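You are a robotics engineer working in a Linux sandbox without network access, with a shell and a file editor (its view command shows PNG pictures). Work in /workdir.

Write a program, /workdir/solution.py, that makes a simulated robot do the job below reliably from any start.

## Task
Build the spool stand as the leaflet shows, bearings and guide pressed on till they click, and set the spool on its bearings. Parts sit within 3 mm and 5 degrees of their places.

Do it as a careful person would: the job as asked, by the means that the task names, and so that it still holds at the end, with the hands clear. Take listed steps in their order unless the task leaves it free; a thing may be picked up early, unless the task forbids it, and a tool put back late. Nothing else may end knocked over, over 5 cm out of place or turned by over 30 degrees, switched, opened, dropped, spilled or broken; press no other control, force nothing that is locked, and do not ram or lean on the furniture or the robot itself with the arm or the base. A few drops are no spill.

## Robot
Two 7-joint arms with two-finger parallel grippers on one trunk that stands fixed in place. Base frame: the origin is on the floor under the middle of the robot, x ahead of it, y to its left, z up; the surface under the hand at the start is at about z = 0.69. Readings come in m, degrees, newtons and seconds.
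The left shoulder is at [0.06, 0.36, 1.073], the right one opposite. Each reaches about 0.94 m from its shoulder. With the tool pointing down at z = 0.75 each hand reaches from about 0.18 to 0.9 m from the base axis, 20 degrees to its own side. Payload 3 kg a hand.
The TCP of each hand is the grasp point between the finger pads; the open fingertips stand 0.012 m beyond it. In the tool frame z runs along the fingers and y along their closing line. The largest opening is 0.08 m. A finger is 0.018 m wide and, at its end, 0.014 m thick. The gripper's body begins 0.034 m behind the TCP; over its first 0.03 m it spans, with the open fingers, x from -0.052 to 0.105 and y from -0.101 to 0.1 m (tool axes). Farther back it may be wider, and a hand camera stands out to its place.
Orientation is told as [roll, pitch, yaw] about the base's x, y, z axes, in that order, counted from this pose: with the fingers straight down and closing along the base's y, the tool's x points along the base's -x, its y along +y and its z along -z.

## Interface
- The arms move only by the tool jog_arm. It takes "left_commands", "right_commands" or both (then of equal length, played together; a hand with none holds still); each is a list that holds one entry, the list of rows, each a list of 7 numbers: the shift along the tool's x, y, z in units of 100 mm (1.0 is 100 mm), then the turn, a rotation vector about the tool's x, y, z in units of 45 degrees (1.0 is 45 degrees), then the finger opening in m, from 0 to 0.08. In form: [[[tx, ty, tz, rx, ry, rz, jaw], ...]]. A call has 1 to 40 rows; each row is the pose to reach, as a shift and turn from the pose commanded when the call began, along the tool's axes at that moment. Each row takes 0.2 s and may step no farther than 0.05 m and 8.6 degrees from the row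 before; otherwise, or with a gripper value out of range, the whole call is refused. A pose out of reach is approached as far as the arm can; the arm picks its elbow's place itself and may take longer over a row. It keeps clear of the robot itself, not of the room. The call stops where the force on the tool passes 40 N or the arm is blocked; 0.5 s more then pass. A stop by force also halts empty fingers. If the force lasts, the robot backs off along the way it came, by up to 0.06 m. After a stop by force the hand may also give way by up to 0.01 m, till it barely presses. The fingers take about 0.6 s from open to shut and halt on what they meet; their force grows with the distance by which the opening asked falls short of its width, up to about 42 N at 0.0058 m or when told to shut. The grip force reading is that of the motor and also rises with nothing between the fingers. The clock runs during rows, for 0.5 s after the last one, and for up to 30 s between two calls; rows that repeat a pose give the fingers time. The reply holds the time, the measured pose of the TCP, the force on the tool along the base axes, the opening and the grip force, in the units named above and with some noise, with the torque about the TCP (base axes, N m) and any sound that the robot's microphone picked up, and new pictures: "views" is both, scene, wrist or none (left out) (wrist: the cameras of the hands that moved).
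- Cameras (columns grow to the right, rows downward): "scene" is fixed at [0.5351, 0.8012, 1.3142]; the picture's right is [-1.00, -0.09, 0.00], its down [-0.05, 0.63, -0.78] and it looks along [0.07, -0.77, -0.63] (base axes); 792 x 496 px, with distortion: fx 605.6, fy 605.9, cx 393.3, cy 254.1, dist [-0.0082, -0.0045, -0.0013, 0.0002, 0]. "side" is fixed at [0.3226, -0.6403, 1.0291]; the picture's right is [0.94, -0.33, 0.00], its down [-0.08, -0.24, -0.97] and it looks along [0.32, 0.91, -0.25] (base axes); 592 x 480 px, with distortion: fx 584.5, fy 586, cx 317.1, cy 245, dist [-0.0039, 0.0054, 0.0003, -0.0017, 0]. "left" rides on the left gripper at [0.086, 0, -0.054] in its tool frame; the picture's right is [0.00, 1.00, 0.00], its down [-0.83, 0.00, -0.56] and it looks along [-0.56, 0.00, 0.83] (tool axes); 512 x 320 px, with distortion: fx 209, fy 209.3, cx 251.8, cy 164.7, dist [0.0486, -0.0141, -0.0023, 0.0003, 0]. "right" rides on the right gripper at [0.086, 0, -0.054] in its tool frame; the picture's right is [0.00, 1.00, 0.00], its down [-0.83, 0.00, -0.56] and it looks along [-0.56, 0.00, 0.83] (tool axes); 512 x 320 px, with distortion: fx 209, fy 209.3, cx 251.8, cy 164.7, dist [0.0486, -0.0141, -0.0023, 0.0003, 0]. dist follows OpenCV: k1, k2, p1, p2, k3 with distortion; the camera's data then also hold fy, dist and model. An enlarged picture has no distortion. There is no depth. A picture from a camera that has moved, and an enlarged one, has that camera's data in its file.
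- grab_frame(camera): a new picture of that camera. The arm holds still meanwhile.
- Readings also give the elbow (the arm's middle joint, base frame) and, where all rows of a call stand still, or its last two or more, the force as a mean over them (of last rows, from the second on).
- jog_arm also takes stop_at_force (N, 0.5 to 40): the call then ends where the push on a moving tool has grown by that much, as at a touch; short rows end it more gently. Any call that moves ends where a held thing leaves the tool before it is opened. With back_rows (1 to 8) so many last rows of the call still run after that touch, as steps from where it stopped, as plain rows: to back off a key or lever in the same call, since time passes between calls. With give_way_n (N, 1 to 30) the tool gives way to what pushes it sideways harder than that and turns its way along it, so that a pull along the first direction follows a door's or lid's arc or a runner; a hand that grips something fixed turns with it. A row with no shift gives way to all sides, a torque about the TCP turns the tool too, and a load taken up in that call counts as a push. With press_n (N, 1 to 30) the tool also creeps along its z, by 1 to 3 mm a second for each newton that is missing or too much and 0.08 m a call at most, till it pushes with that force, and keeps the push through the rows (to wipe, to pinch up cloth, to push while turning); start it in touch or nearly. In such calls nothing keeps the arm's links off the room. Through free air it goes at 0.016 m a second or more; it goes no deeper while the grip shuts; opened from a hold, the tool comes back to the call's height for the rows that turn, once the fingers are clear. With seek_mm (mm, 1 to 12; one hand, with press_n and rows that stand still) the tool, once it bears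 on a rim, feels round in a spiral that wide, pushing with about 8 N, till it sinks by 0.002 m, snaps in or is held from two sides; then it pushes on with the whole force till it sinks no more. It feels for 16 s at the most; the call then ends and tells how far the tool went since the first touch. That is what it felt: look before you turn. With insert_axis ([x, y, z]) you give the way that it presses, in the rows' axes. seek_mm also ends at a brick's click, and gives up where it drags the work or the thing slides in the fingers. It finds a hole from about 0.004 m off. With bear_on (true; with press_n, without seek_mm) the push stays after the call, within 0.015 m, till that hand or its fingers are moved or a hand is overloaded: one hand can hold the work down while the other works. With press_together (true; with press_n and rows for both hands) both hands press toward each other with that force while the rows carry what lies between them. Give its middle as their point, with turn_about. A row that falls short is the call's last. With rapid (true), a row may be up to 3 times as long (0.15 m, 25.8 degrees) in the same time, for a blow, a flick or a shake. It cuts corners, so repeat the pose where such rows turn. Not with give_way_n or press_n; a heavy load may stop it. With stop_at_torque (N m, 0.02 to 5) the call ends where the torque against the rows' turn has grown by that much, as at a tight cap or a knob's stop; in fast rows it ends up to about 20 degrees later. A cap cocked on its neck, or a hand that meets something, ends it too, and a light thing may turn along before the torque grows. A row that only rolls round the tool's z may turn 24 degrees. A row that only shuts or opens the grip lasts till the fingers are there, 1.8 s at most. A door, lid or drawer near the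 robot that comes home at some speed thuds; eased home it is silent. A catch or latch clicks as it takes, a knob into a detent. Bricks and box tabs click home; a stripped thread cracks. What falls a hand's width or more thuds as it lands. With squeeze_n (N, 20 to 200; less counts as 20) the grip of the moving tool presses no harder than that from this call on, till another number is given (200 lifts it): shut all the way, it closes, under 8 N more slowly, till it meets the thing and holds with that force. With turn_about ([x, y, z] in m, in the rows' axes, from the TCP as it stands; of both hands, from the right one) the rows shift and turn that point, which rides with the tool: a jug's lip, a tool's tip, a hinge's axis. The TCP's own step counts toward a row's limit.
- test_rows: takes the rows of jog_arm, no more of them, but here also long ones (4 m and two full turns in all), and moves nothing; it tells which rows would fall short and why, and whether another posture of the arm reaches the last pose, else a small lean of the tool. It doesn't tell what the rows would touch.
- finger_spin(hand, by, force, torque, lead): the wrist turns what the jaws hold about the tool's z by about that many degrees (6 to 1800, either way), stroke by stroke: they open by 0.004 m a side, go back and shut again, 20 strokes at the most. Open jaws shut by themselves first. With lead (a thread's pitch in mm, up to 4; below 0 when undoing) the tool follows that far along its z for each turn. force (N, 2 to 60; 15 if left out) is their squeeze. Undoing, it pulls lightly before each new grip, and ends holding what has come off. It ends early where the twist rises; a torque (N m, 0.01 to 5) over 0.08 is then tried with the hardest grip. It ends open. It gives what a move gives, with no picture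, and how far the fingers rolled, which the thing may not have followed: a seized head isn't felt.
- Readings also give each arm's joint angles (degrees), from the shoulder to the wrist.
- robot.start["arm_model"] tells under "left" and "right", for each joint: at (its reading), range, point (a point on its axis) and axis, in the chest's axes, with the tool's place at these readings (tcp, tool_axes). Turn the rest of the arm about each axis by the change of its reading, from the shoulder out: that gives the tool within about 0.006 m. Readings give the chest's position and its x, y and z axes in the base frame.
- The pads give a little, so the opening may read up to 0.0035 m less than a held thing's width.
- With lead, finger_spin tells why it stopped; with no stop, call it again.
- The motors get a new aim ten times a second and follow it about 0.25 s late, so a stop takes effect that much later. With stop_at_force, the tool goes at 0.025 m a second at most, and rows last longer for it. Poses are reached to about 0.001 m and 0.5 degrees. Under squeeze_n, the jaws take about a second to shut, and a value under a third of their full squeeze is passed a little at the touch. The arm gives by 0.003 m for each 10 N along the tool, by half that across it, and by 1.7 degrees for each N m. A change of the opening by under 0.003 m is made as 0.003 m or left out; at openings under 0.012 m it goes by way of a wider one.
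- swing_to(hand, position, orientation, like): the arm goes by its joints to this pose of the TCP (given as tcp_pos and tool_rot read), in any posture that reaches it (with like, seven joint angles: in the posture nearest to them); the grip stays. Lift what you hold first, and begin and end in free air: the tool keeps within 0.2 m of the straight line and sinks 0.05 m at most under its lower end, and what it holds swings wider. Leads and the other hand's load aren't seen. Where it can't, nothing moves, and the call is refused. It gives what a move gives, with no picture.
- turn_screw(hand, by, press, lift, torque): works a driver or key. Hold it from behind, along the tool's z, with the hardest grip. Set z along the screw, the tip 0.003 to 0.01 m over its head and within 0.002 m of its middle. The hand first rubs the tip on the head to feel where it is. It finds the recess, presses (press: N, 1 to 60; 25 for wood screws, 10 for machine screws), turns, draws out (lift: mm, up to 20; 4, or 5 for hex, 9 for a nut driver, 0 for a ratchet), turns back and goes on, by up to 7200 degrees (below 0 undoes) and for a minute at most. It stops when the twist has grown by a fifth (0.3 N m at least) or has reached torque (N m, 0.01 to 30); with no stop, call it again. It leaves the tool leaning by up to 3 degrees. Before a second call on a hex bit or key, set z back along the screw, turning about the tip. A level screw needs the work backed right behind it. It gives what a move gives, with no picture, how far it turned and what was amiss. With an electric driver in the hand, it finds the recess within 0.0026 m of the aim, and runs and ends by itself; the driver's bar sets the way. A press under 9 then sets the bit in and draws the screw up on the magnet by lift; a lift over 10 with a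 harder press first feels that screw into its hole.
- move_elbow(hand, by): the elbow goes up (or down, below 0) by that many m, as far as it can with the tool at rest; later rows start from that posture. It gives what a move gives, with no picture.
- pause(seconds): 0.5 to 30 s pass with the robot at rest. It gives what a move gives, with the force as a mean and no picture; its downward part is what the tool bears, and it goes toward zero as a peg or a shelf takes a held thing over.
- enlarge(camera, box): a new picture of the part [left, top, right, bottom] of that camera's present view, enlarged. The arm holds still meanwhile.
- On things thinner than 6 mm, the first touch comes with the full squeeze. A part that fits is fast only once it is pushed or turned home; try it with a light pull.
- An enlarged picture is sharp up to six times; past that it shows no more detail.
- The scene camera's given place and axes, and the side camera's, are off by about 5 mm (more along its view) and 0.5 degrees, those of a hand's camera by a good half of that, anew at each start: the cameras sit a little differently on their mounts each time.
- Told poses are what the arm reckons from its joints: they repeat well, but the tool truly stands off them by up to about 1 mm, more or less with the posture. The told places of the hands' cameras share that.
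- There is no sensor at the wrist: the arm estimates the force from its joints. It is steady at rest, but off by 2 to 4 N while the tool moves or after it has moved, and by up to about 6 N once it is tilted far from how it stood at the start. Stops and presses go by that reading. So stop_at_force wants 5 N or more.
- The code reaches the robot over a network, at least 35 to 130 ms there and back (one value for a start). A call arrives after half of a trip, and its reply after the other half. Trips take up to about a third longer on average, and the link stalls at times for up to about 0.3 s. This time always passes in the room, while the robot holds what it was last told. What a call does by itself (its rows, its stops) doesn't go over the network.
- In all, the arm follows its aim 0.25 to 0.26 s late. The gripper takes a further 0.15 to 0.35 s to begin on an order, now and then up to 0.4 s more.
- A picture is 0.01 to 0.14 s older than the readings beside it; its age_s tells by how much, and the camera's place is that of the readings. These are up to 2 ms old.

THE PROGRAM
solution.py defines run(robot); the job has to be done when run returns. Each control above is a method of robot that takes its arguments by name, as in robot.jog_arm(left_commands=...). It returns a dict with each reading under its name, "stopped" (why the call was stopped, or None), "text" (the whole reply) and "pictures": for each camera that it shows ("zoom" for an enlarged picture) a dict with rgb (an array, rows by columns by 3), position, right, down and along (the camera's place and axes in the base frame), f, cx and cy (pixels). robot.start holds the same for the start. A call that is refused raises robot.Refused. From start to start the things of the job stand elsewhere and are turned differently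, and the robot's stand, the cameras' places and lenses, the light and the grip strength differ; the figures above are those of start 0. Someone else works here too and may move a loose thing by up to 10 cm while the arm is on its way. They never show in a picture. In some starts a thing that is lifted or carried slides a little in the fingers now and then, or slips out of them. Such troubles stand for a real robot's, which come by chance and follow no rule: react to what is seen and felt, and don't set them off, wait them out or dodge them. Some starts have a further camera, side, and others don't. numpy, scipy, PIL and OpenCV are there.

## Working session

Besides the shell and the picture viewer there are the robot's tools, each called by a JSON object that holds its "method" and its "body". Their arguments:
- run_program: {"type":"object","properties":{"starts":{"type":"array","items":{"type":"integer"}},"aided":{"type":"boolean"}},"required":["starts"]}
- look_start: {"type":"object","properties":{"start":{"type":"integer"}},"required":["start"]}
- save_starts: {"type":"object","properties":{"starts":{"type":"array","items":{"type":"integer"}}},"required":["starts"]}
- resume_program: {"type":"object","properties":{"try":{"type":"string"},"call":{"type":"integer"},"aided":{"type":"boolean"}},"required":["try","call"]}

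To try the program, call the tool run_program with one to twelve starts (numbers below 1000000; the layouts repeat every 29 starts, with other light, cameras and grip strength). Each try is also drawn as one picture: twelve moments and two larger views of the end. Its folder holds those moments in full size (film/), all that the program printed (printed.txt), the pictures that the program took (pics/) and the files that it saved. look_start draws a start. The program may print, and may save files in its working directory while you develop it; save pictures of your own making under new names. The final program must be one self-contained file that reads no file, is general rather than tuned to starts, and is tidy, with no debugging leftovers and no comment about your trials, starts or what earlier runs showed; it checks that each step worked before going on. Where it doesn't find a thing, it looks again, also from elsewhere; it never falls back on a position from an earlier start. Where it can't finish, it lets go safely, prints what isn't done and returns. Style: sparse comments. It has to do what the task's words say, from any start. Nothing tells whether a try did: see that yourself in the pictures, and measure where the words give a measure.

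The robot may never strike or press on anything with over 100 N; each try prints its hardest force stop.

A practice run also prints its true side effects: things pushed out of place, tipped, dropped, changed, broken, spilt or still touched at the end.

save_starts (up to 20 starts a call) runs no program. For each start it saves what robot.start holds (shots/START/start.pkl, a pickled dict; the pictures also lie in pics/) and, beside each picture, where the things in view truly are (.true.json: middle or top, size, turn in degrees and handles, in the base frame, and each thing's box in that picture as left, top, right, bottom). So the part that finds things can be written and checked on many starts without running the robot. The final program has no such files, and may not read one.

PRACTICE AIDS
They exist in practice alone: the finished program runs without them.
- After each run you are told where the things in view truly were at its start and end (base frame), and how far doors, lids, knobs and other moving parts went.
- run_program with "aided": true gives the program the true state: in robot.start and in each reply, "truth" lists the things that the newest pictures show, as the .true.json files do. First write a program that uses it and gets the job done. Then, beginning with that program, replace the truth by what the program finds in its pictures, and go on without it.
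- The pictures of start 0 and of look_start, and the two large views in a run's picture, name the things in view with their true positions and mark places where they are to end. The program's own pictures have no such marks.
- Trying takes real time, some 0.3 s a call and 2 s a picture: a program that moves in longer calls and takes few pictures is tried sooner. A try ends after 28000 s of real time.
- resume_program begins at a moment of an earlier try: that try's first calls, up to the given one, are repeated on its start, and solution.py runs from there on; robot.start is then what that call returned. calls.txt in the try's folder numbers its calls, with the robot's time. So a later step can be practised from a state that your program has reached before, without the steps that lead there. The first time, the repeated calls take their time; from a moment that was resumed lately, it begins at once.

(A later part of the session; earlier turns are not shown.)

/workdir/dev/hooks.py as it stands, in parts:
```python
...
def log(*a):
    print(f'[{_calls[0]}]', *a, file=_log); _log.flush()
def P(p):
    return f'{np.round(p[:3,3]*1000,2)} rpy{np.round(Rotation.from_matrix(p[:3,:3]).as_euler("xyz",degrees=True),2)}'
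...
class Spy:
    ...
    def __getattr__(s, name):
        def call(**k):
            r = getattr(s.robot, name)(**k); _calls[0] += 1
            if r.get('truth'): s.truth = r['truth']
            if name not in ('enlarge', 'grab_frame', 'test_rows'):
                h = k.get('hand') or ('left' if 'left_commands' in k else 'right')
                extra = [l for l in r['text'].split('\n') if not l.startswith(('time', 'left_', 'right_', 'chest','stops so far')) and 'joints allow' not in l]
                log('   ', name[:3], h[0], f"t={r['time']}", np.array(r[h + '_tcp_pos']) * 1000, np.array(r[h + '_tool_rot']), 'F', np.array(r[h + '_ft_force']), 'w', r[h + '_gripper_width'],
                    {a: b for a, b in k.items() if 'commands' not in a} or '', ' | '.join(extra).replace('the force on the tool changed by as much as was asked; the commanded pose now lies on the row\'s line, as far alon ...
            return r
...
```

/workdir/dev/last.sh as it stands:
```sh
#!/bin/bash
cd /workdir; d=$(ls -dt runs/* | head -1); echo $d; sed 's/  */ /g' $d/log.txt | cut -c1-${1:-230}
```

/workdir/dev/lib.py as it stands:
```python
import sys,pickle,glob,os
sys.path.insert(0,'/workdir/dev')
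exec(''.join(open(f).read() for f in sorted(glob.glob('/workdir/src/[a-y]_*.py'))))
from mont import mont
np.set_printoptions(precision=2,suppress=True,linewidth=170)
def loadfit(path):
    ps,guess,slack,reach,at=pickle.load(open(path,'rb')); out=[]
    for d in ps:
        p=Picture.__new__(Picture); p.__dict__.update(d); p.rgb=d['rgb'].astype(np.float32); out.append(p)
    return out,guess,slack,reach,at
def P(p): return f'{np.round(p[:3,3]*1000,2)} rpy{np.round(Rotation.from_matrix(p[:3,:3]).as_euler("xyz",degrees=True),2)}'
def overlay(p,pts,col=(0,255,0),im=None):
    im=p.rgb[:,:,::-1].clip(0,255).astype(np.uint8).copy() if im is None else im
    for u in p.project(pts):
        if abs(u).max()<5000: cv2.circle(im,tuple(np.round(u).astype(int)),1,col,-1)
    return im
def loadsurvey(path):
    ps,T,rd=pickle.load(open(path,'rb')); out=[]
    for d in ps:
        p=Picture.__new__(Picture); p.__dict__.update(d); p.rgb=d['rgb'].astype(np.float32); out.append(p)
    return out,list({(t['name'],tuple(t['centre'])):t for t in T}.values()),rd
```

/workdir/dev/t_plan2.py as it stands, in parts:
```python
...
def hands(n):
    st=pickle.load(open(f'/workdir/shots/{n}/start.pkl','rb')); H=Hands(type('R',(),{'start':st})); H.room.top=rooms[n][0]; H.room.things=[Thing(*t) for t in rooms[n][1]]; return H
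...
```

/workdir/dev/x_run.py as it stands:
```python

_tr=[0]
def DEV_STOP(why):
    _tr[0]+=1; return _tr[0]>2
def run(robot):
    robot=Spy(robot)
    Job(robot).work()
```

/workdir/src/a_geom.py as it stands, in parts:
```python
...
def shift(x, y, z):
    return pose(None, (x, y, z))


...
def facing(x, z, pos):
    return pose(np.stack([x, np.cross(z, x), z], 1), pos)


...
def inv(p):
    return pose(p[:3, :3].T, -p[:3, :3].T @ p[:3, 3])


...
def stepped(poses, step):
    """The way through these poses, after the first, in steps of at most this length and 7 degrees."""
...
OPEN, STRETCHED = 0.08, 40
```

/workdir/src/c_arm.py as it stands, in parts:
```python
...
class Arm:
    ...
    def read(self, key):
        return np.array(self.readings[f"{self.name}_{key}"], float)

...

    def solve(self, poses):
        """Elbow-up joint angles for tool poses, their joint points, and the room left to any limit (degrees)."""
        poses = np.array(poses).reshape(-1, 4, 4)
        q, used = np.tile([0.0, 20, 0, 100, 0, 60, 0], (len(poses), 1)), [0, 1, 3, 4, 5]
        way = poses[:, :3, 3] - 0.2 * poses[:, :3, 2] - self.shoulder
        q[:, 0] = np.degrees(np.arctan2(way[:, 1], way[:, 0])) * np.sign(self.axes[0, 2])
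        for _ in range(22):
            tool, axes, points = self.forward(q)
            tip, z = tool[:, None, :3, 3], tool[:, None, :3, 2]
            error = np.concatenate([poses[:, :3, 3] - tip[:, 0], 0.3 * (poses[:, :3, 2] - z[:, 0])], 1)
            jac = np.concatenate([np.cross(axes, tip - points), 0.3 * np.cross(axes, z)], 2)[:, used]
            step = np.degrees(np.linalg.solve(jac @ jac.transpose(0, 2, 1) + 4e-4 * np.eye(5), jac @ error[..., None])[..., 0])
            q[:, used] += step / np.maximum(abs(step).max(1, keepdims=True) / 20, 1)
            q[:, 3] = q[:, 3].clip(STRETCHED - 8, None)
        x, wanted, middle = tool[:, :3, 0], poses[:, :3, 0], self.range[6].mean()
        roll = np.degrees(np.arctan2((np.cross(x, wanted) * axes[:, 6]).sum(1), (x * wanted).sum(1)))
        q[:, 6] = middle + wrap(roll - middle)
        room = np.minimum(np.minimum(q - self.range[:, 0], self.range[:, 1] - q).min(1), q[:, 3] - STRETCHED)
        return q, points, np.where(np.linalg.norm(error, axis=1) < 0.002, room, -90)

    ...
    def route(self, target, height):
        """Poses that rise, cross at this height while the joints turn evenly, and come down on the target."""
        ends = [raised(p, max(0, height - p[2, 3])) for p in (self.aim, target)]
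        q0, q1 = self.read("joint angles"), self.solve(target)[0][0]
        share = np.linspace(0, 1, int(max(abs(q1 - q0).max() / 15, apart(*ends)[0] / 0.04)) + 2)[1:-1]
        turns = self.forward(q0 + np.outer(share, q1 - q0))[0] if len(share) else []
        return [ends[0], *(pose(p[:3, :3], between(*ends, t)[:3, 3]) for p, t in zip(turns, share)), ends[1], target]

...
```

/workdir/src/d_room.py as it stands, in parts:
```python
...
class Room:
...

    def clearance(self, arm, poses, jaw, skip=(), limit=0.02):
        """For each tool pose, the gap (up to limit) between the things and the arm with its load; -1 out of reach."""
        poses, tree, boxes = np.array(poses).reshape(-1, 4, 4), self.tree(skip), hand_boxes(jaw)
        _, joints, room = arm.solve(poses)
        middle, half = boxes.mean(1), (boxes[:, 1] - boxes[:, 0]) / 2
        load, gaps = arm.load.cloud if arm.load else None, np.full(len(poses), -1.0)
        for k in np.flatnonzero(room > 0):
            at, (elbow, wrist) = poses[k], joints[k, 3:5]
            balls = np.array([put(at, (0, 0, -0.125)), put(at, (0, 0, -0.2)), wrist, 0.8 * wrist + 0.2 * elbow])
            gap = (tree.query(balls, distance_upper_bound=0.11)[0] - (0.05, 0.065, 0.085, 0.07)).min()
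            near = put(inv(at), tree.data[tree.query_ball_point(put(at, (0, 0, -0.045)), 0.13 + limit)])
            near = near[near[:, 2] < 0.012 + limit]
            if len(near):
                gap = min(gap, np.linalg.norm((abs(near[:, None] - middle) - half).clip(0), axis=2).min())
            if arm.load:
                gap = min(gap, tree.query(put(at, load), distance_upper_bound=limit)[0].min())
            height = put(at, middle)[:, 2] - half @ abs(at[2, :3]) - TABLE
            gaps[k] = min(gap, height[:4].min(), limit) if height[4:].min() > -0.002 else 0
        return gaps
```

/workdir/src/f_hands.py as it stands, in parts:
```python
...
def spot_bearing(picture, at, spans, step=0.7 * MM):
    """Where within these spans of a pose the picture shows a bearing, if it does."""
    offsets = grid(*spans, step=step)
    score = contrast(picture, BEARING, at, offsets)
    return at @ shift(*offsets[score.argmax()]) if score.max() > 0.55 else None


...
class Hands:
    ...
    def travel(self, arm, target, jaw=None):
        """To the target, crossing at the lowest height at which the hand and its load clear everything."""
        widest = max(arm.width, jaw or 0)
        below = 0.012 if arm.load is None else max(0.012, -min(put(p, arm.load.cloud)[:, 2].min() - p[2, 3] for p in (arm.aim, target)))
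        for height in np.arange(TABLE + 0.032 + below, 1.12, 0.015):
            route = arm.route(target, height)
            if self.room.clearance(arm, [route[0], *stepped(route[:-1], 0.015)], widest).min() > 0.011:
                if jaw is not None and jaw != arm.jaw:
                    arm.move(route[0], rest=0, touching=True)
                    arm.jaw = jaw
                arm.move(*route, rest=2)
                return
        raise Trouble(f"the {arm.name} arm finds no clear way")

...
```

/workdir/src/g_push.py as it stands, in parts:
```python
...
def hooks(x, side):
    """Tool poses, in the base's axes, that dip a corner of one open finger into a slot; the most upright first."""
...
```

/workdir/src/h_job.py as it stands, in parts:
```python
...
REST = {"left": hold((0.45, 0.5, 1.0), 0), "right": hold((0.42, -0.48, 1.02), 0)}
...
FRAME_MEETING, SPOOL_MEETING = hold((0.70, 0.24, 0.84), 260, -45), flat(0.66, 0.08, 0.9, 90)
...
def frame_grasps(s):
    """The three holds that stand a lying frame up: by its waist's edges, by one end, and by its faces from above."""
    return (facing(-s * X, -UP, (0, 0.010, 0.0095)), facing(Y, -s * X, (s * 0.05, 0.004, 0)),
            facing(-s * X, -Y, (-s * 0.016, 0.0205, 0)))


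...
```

```bash
cd /workdir; dev/last.sh 200 | grep -v '^\[[0-9]*\] jog' | head -120
```

```text
runs/021_start1
[10] >> look_round
[14] fit1 purple share 0.82 [ 763.41 -163.75 766. ] rpy[ 0. 0. -17.92] moved [1.57 5.22 0. ] [0. 0. 4.08]
[14] fit2 purple share 0.80 [ 760.43 -165.12 766. ] rpy[ 0. 0. -20.15] moved [-0.68 2.83 0. ] [0. 0. 1.85]
[14] fit3 blue share 1.00 [751.42 33.52 706. ] rpy[ 0. 0. 52.86] moved [-4.66 2.33 0. ] [ 0. 0. -2.14]
[14] fit4 blue share 0.84 [751.44 33.54 706. ] rpy[ 0. 0. -127.13] moved [ 4.63 -2.33 0. ] [ 0. 0. -2.13]
[14] fit5 blue share 0.99 [750.82 33.45 706. ] rpy[ 0. 0. 52.77] moved [-5.05 2.78 0. ] [ 0. 0. -2.23]
[14] fit6 blue share 0.84 [750.77 33.45 706. ] rpy[ 0. 0. -127.3] moved [ 5.09 -2.82 0. ] [ 0. 0. -2.3]
[15] fit7 blue share 1.00 [752.41 33.92 706. ] rpy[ 0. 0. 52.81] moved [ 0.92 -0.55 0. ] [ 0. 0. -0.05]
[15] fit8 blue share 0.84 [752.4 33.92 706. ] rpy[ 0. 0. -127.2] moved [-0.91 0.54 0. ] [ 0. 0. -0.06]
[15] fit9 orange share 0.97 [602.89 310.2 694. ] rpy[ 0. 0. 68.78] moved [-2.5 1.35 0. ] [0. 0. 2.78]
[15] fit10 orange share 0.98 [603.29 310.5 694. ] rpy[ 0. 0. 68.62] moved [-2.06 1.11 0. ] [0. 0. 2.62]
[15] fit11 orange share 0.99 [762.77 278.67 694. ] rpy[ 0. 0. 93.78] moved [-2.03 3.41 0. ] [ 0. 0. -2.22]
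[15] fit12 orange share 0.97 [762.95 278.36 694. ] rpy[ 0. 0. 93.54] moved [-2.35 3.26 0. ] [ 0. 0. -2.46]
[16] ROOM spool[ 763 -164]-18 cradle[ 763 -164]-18 leaflet[920 8]5 base[752 34]53 frame[603 311]69 frame[763 279]94 guide[568 -44]-86 bearing[553 166]-86 bearing[556 113]-86 bearing[560 60]-86 bearing
[16] >> build_side 1
[16] >> place_base
[16] >> park frame
[16] >> park frame
[16] >> pick left frame 0.036 
[19] fit13 orange share 0.97 [763.69 279.46 694.01] rpy[ 0.08 -0.03 93.73] moved [ 0.73 -0.97 0.01] [ 0.07 -0.03 -0.05]
[20] >> lower left 
[21] << lower [-0.4]
[23] >> set_down left 
[24] >> lower left 7 0.003
[25] << lower [5.0]
[30] fit14 blue share 1.00 [751.55 33.95 706.18] rpy[ 0.12 0.06 52.83] moved [-0.5 0.7 0.18] [0.12 0.06 0.02]
[31] >> lower left 6 0.001
[32] << lower [3.66]
[35] >> look_round
[39] fit15 purple share 0.71 [ 763.73 -165.31 766. ] rpy[ 0. 0. -18.71] moved [2.45 3.9 0. ] [0. 0. 3.29]
[39] fit16 purple share 0.67 [ 760.84 -162.72 766. ] rpy[ 0. 0. -16.83] moved [-1.2 5.21 0. ] [0. 0. 5.17]
[39] fit17 blue share 1.00 [718.56 215.29 706. ] rpy[ 0. 0. 64.21] moved [-1.25 1.01 0. ] [ 0. 0. -0.79]
[39] fit18 blue share 0.85 [718.56 215.31 706. ] rpy[ 0. 0. -115.8] moved [ 1.23 -1.01 0. ] [ 0. 0. -0.8]
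[39] fit19 blue share 0.99 [718.41 215.57 706. ] rpy[ 0. 0. 64.23] moved [-1.06 1.26 0. ] [ 0. 0. -0.77]
[39] fit20 blue share 0.85 [718.39 215.6 706. ] rpy[ 0. 0. -115.77] moved [ 1.04 -1.29 0. ] [ 0. 0. -0.77]
[40] fit21 blue share 1.00 [719.57 215.82 706. ] rpy[ 0. 0. 64.18] moved [ 0.92 -0.68 0. ] [ 0. 0. -0.02]
[40] fit22 blue share 0.84 [719.56 215.82 706. ] rpy[ 0. 0. -115.82] moved [-0.91 0.67 0. ] [ 0. 0. -0.03]
[40] fit23 orange share 1.00 [743.9 465.36 694. ] rpy[ 0. 0. 104.84] moved [-0.31 1.99 0. ] [0. 0. 2.84]
[40] fit24 orange share 0.97 [744.66 465.32 694. ] rpy[ 0. 0. 104.28] moved [-0.51 1.25 0. ] [0. 0. 2.28]
[40] fit25 orange share 0.99 [603.14 310.27 694. ] rpy[ 0. 0. 68.67] moved [-2.33 1.15 0. ] [0. 0. 2.67]
[40] fit26 orange share 0.94 [603.39 310.29 694. ] rpy[ 0. 0. 68.43] moved [-2.21 0.93 0. ] [0. 0. 2.43]
[41] ROOM spool[ 764 -165]-19 cradle[ 764 -165]-19 leaflet[920 16]6 base[720 216]64 frame[744 465]105 frame[603 310]69 guide[568 -52]-86 bearing[553 166]-86 bearing[556 113]-86 bearing[560 60]-86 bear
[41] >> bearing_gaps frame
[43] fit27 orange share 0.94 [603.99 311.08 693.73] rpy[-0.01 -0.17 68.64] moved [ 1.06 -0.5 -0.27] [-0.01 -0.17 -0.03]
[43] << bearing_gaps [None, None]
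[43] >> fetch_bearing
[43] >> pick left bearing 0.04 
[46] fit28 None share 0.72 [553.94 163.42 710.03] rpy[ -0.52 0.51 -86. ] moved [ 1.01 -0.23 1.03] [-0.52 0.51 0. ]
[47] >> lower left 
[48] << lower [0.9]
[50] >> set_bearing frame 
[50] >> see_load left
[51] fit29 None share 0.90 [554.41 164.9 738.16] rpy[ -0.45 -1.12 154.31] moved [-0.06 1.36 1.16] [-0.46 -0.98 0. ]
[52] >> see_load left
[53] fit30 None share 0.88 [563.07 282.14 724.95] rpy[ 0.12 -0.31 158.59] moved [-0. 2.81 2.11] [-0.03 -0.11 -0. ]
[54] fit31 orange share 0.90 [604.13 311.02 694. ] rpy[ 0.11 -0.19 68.68] moved [-0.01 -0.16 -0. ] [ 0.11 -0.19 0.04]
[55] >> lower left 8 0.001
[56] << lower [0.96]
[58] >> press 0.012 34 frame
[61] >> lower left 34 0.001
[62] << lower [17.5]
[63] << press [-0.1]
[63] >> fetch_bearing
[63] >> pick left bearing 0.04 
[66] fit32 None share 0.73 [557.38 110.56 709.92] rpy[ -0.47 0.47 -86. ] moved [ 0.98 -0.48 0.92] [-0.47 0.47 -0. ]
[67] >> lower left 
[68] << lower [-0.5]
[70] >> set_bearing frame 
[70] >> see_load left
[71] fit33 None share 0.94 [556.97 112.44 738.15] rpy[ -0.36 -0.54 154.26] moved [0.26 2.22 1.55] [-0.33 -0.5 0. ]
[72] >> see_load left
[73] fit34 None share 0.88 [591.58 360.88 723.54] rpy[ -0.07 -0.2 -171.13] moved [-0.01 1.94 1.3 ] [-0.24 -0.02 0. ]
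[74] fit35 orange share 0.85 [604.2 309.98 693.48] rpy[-0.22 -0.57 68.28] moved [-0.95 -0.44 -0.52] [-0.22 -0.57 -0.4 ]
[75] >> lower left 8 0.001
[76] << lower [0.24]
[78] >> press 0.012 34 frame
[81] >> lower left 34 0.001
[82] << lower [17.3]
[83] << press [-0.3]
[83] >> bearing_gaps frame
[86] fit36 orange share 0.88 [605.8 309.36 693.65] rpy[-0.03 -0.19 68.36] moved [ 0.02 -1.72 -0.35] [-0.03 -0.19 0.08]
[86] << bearing_gaps [-1.4, -0.6]
[86] >> pick left frame 0.036 
[89] fit37 orange share 0.91 [605.8 309.17 693.94] rpy[-0.02 -0.1 68.41] moved [-0.18 -0.07 -0.06] [-0.02 -0.1 0.05]
[90] >> lower left 
[91] << lower [-0.7]
[95] >> hand_over left right 0.03 0.036
[95] >> see_load left
[96] fit38 orange share 0.85 [689.2 235.29 833.02] rpy[ -0.03 -44.99 -99.62] moved [ 0.13 -0.05 -0.04] [ 0.28 -0.22 -0.02]
[105] >> hand_over right left 0.03 0.03
[105] >> see_load right
[106] fit39 orange share 0.71 [695.16 214.49 836.94] rpy[ 90.12 -45.08 -99.65] moved [ 0.05 -0.17 0.68] [-0.01 0.18 0.16]
[111] !! build_side the right arm finds no clear way
[111] >> recover
[114] !! recover the right arm finds no clear way
[114] >> recover
[115] !! recover the right arm finds no clear way
```

View /workdir/runs/021_start1/film.png

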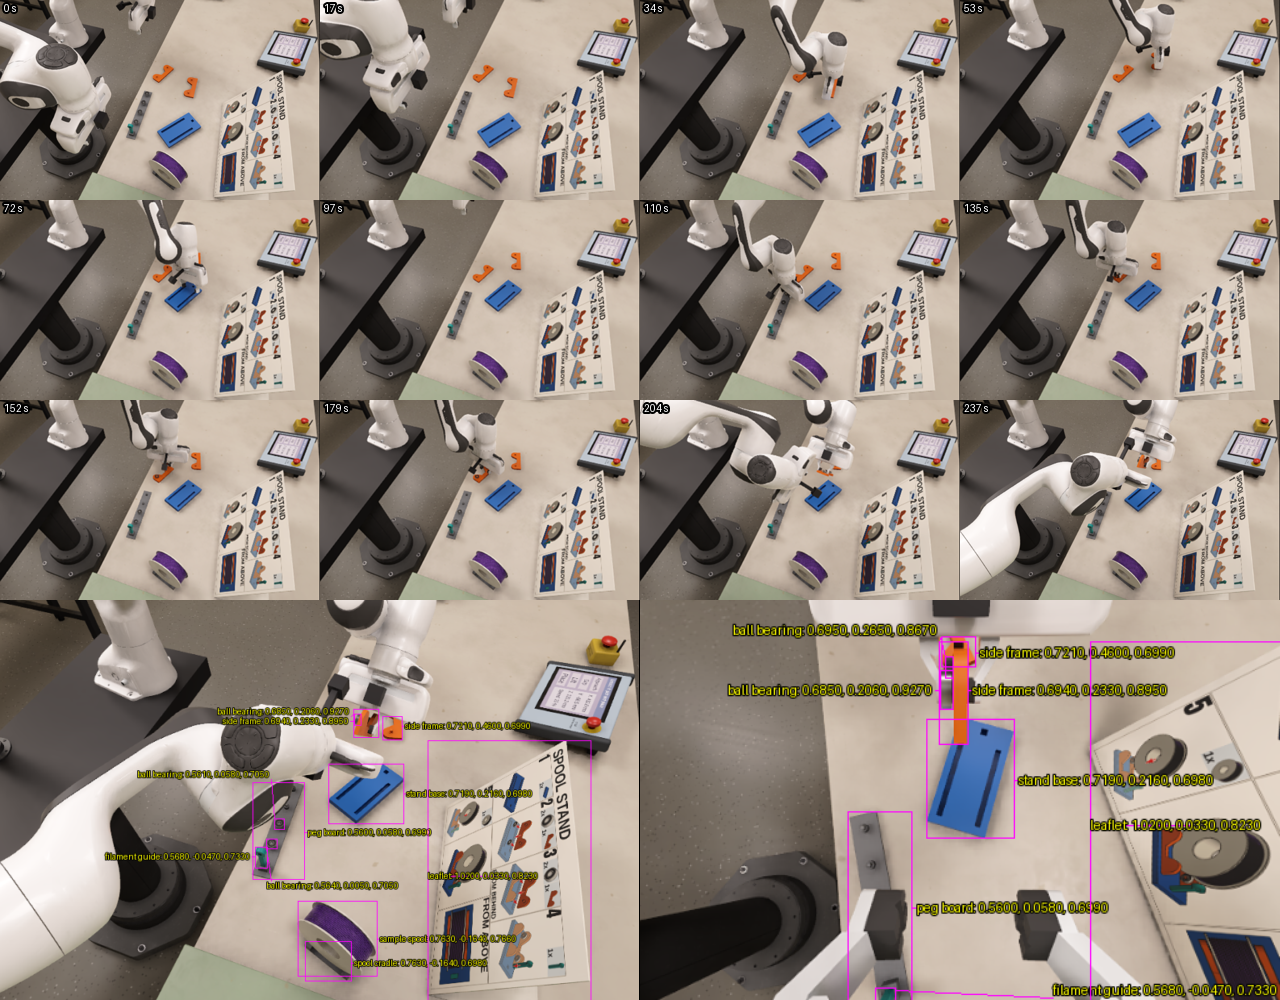

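```bash
cd /workdir; dev/last.sh 200 | tail -22; cd dev; cat > t_x.py <<'E'
from t_plan2 import *
H=hands(1); R=H.right; L=H.left
for s in(1,-1):
    w,e,f=frame_grasps(s)
    for name,p in(('take',FRAME_MEETING@inv(w)@e),('ready',FRAME_MEETING@inv(w)@e@shift(0,0,-.09)),('give',FRAME_MEETING@inv(f)@e),('back',FRAME_MEETING@inv(f)@e@shift(0,0,-.09)),('rest',REST['right'])):
        q,_,room=R.solve(p); print(s,name,P(p),q[0],room)
R.aim=FRAME_MEETING@inv(f)@e@shift(0,0,-.09); R.readings['right_joint angles']=R.solve(R.aim)[0][0]
for h in(0.9,1.0,1.1):
    r=R.route(REST['right'],h); ps=[r[0],*stepped(r[:-1],0.03)]; print(h,R.solve(ps)[2].round(),H.room.clearance(R,ps,0.03)*1000)
print(R.range)
E
python3 t_x.py
```

```text
[101] jog r t=209.8 [686.8 200.7 868.7] [-45. 0.1 170.5] F [0.4 1.2 0.4] w 0.0296 {'stop_at_force': 10} 
[102] jog r t=211.4 [686.8 200.5 868.6] [-45. 0.1 170.4] F [0.6 1.1 0.5] w 0.0078 
[103] jog l t=213.0 [700.2 239.9 839.2] [ -0.2 -44.9 -99.7] F [1. 2.6 1.5] w 0.0363 
[104] jog l t=214.8 [711.3 303. 903.3] [ -0.2 -44.9 -99.7] F [1.5 1.7 1.2] w 0.0363 
[105] jog r t=218.6 [689.6 182.4 874.6] [ 0.5 45.1 -99.3] F [-0.1 0. 0.3] w 0.0078 
[105] >> hand_over right left 0.03 0.03
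[105] >> see_load right
[106] fit39 orange share 0.71 [695.16 214.49 836.94] rpy[ 90.12 -45.08 -99.65] moved [ 0.05 -0.17 0.68] [-0.01 0.18 0.16]
[107] jog l t=220.4 [704.9 268.1 867.7] [ 0.3 -44.8 -99.7] F [1.4 2.7 2.4] w 0.0302 
[108] jog l t=223.1 [699.9 240.1 839. ] [ 0.3 -44.8 -99.7] F [0.6 3.8 1.8] w 0.0302 {'stop_at_force': 10} 
[109] jog l t=224.7 [699.7 240.2 839.1] [ 0.4 -44.8 -99.8] F [0. 3.8 1.8] w 0.0078 
[110] jog r t=226.3 [689.3 182.9 874.5] [ 0.5 45.1 -99.3] F [-0.1 -0.4 1.4] w 0.0298 
[111] jog r t=228.2 [678.3 120. 938.1] [ 0.5 45.1 -99.3] F [-0.5 0.7 0.2] w 0.0298 
[111] !! build_side the right arm finds no clear way
[111] >> recover
[112] jog l t=230.7 [700. 239.5 858.7] [ 0.3 -44.8 -99.7] F [ 1.3 3.1 -1.1] w 0.0078 
[113] jog r t=232.1 [678.2 120.3 938.1] [ 0.4 45.1 -99.3] F [-0.5 0.7 0.2] w 0.0418 
[114] jog r t=233.9 [671.1 78.6 980.7] [ 0.5 45.1 -99.3] F [0.4 1.2 1.4] w 0.0418 
[114] !! recover the right arm finds no clear way
[114] >> recover
[115] jog l t=236.8 [699.9 240. 879.4] [ 0.3 -44.8 -99.7] F [1.1 2. 0. ] w 0.0078 
[115] !! recover the right arm finds no clear way
1 take [686.79 199.61 868.64] rpy[-135.    0.  -10.] [  39.81   57.56    0.     68.61   61.09   31.42 -177.95] [28.61]
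1 ready [675.73 136.94 932.28] rpy[-135.    0.  -10.] [  36.38   41.99    0.     85.88   63.43   33.06 -183.15] [25.85]
1 give [689.87 182.55 875.  ] rpy[180. -45.  80.] [38.64 55.09  0.   71.83 62.18 31.89 89.95] [29.05]
1 back [678.82 119.88 938.64] rpy[180. -45.  80.] [35.02 40.14  0.   87.91 63.55 33.94 85.69] [33.31]
1 rest [ 420. -480. 1020.] rpy[180.   0. 180.] [-18.41 -26.     0.   153.16  -0.    52.84 -18.42] [20.84]
-1 take [698.6  197.52 868.64] rpy[135.   0. 170.] [38.94 59.39  0.   65.45 59.31 32.7   3.55] [25.45]
-1 ready [687.55 134.85 932.28] rpy[135.   0. 170.] [35.53 43.49  0.   83.39 62.06 34.11 -2.13] [43.39]
-1 give [689.87 182.55 875.  ] rpy[180. -45.  80.] [38.64 55.09  0.   71.83 62.18 31.89 89.95] [29.05]
-1 back [678.82 119.88 938.64] rpy[180. -45.  80.] [35.02 40.14  0.   87.91 63.55 33.94 85.69] [33.31]
-1 rest [ 420. -480. 1020.] rpy[180.   0. 180.] [-18.41 -26.     0.   153.16  -0.    52.84 -18.42] [20.84]
0.9 [33. 38. 42. 46. 50. 54. 57. 60. 57. 54. 51. 48. 46. 43. 41. 38. 36. 34. 32. 30. 29. 27. 26. 25. 24. 23. 22. 21. 21. 21. 20. 20. 20. 21. 21.] [20. 20. 20. 20. 20. 20. 20. 20. 20. 20. 20. 20. 20. 20. 20. 20. 20. 20. 20. 20. 20. 20. 20. 20. 20. 20. 20. 20. 20. 20. 20. 20. 20. 20. 20.]
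1.0 [26. 31. 35. 39. 43. 47. 50. 54. 57. 54. 51. 49. 46. 44. 41. 39. 37. 35. 33. 31. 30. 28. 27. 26. 25. 24. 23. 22. 22. 21. 21. 21. 21. 21. 21.] [20. 20. 20. 20. 20. 20. 20. 20. 20. 20. 20. 20. 20. 20. 20. 20. 20. 20. 20. 20. 20. 20. 20. 20. 20. 20. 20. 20. 20. 20. 20. 20. 20. 20. 20.]
1.1 [15. 20. 24. 28. 31. 35. 39. 42. 45. 48. 52. 53. 50. 48. 46. 44. 42. 41. 39. 38. 36. 35. 34. 33. 32. 31. 31. 30. 30. 29. 29. 29. 29. 29. 29.] [20. 20. 20. 20. 20. 20. 20. 20. 20. 20. 20. 20. 20. 20. 20. 20. 20. 20. 20. 20. 20. 20. 20. 20. 20. 20. 20. 20. 20. 20. 20. 20. 20. 20. 20.]
[[-164.  164.]
 [ -99.   99.]
 [-164.  164.]
 [   6.  174.]
 [-164.  164.]
 [ -33.  179.]
 [-209.  119.]]
```

```bash
cd /workdir; sed -n 108,113p runs/021_start1/calls.txt | cut -c1-200; cp solution.py /tmp/keep.py; cat > solution.py <<'E'
def run(robot):
    print({k:v for k,v in robot.start.items() if 'joint' in k or 'elbow' in k}); print(list(robot.start))
E
```

```text
108 223.1 s jog_arm
109 224.7 s jog_arm
110 226.3 s jog_arm
111 228.2 s jog_arm
112 230.7 s jog_arm
113 232.1 s jog_arm
```

{"method": "resume_program", "body": {"try": "runs/021_start1", "call": 111}}

```text
start 1: the program ran to its end; ended at 228 s after 0 calls; force stops 0; side effects: sp frame0 is still touched; picture: runs/022_start1/film.png
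truly, at the start (base frame, m): stand base middle [0.752, 0.034, 0.698], turned 53.0 degrees; side frame middle [0.581, 0.32, 0.699], turned 69.0 degrees; side frame middle [0.739, 0.278, 0.699], turned 94.0 degrees; sample spool middle [0.763, -0.164, 0.766], turned -19.0 degrees; ball bearing middle [0.555, 0.164, 0.705], turned -86.0 degrees; ball bearing middle [0.558, 0.111, 0.705], turned -86.0 degrees; ball bearing middle [0.561, 0.058, 0.705], turned -86.0 degrees; ball bearing middle [0.565, 0.005, 0.705], turned -86.0 degrees; filament guide middle [0.568, -0.048, 0.733], turned -86.0 degrees; spool cradle middle [0.763, -0.164, 0.698], turned -19.0 degrees; peg board middle [0.561, 0.058, 0.699], turned -86.0 degrees
truly, at the end (base frame, m): stand base middle [0.719, 0.216, 0.698], turned 64.0 degrees; side frame middle [0.694, 0.233, 0.854], turned -100.0 degrees; side frame middle [0.721, 0.46, 0.699], turned 105.0 degrees; sample spool middle [0.763, -0.164, 0.766], turned -19.0 degrees; ball bearing middle [0.695, 0.265, 0.827], turned 79.0 degrees; ball bearing middle [0.685, 0.206, 0.886], turned -98.0 degrees; ball bearing middle [0.561, 0.058, 0.705], turned -86.0 degrees; ball bearing middle [0.564, 0.005, 0.705], turned -86.0 degrees; filament guide middle [0.568, -0.047, 0.733], turned -86.0 degrees; peg board middle [0.56, 0.058, 0.699], turned -86.0 degrees; leaflet middle [1.02, 0.033, 0.823], turned -85.0 degrees; spool cradle middle [0.763, -0.164, 0.698], turned -19.0 degrees
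{'left_joint angles': [-49.1, 66.9, 60.6, 99.0, -13.9, 49.4, -95.2], 'left_elbow': [0.3149, 0.544, 1.16], 'right_joint angles': [-18.8, 79.3, 74.6, 88.4, -60.5, 32.1, -205.4], 'right_elbow': [0.3829, -0.386, 1.1102], "right joints allow a turn about the tool's z of": [360.0, 0.0]}
['stopped', 'text', 'time', 'left_tcp_pos', 'left_tool_rot', 'left_ft_force', 'left_moment', 'left_gripper_width', 'left_gripper_force', 'left_joint angles', 'left_elbow', 'right_tcp_pos', 'right_tool_rot', 'right_ft_force', 'right_moment', 'right_gripper_width', 'right_gripper_force', 'right_joint angles', 'right_elbow', "right joints allow a turn about the tool's z of", 'chest position', 'chest axes', 'pictures', 'arm_model']
```

```bash
cd /workdir; python3 - <<'E'
def sub(p,a,b,n=1):
    s=open(p).read(); assert a in s,(p,a); open(p,'w').write(s.replace(a,b))
sub('src/h_job.py',"facing(Y, -s * X, (s * 0.05, 0.004, 0))","facing(-s * Y, -s * X, (s * 0.05, 0.004, 0))")
sub('src/c_arm.py','''        room = np.minimum(np.minimum(q - self.range[:, 0], self.range[:, 1] - q).min(1), q[:, 3] - STRETCHED)
''','''        room = np.minimum(q - self.range[:, 0], self.range[:, 1] - q)[:, :6 if any_roll else 7]
        room = np.minimum(room.min(1), q[:, 3] - STRETCHED)
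''')
sub('src/c_arm.py','def solve(self, poses):','def solve(self, poses, any_roll=False):')
sub('src/d_room.py','def clearance(self, arm, poses, jaw, skip=(), limit=0.02):','def clearance(self, arm, poses, jaw, skip=(), any_roll=False, limit=0.02):')
sub('src/d_room.py','arm.solve(poses)','arm.solve(poses, any_roll)')
sub('src/f_hands.py','0.015)], widest).min()','0.015)], widest, any_roll=True).min()')
sub('src/f_hands.py','''    return at @ shift(*offsets[score.argmax()]) if score.max() > 0.55 else None''','''    return at @ shift(*offsets[score > score.max() - 0.04].mean(0)) if score.max() > 0.55 else None''')
sub('dev/hooks.py',"'w', r[h + '_gripper_width'],","'w', r[h + '_gripper_width'], 'q', np.array(r[h + '_joint angles']).astype(int)[[2, 3, 6]], *(['HEARD', {a: b for a, b in r.items() if 'heard' in a or 'sound' in a}] if 'heard' in r['text'] else []),")
E
dev/mk.sh dev/hooks.py dev/x_run.py; cat > dev/brief.sh <<'E'
#!/bin/bash
# brief.sh rundir [from call] [to call]
d=${1:-$(ls -dt /workdir/runs/* | head -1)}
sed 's/  */ /g' $d/log.txt | awk -v a=${2:-0} -v b=${3:-9999} '{n=substr($1,2)+0; if(n>=a&&n<=b)print}' | sed "s/{'stop_at_force': \([0-9]*\)}/S\1/" | cut -c1-${4:-170}
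E
chmod +x dev/brief.sh
```

```text
(no output)
```

{"method": "run_program", "body": {"starts": [1], "aided": true}}

```text
start 1: the program ran to its end; ended at 463 s after 214 calls; force stops 0; side effects: none; picture: runs/023_start1/film.png
truly, at the start (base frame, m): stand base middle [0.752, 0.034, 0.698], turned 53.0 degrees; side frame middle [0.581, 0.32, 0.699], turned 69.0 degrees; side frame middle [0.739, 0.278, 0.699], turned 94.0 degrees; sample spool middle [0.763, -0.164, 0.766], turned -19.0 degrees; ball bearing middle [0.555, 0.164, 0.705], turned -86.0 degrees; ball bearing middle [0.558, 0.111, 0.705], turned -86.0 degrees; ball bearing middle [0.561, 0.058, 0.705], turned -86.0 degrees; ball bearing middle [0.565, 0.005, 0.705], turned -86.0 degrees; filament guide middle [0.568, -0.048, 0.733], turned -86.0 degrees; spool cradle middle [0.763, -0.164, 0.698], turned -19.0 degrees; peg board middle [0.561, 0.058, 0.699], turned -86.0 degrees
truly, at the end (base frame, m): stand base middle [0.703, 0.238, 0.698], turned 64.0 degrees; side frame middle [0.676, 0.238, 0.721], turned 64.0 degrees; side frame middle [0.726, 0.471, 0.699], turned 103.0 degrees; sample spool middle [0.763, -0.164, 0.766], turned -19.0 degrees; ball bearing middle [0.662, 0.198, 0.724], turned -116.0 degrees; ball bearing middle [0.698, 0.274, 0.724], turned -116.0 degrees; ball bearing middle [0.732, 0.429, 0.703], turned -62.0 degrees; ball bearing middle [0.704, 0.515, 0.707], turned 20.0 degrees; filament guide middle [0.568, -0.048, 0.733], turned -86.0 degrees
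the first frame: the left hand has no room there
the second frame: no loose bearing is in sight
the second frame: the left hand has no room there
```

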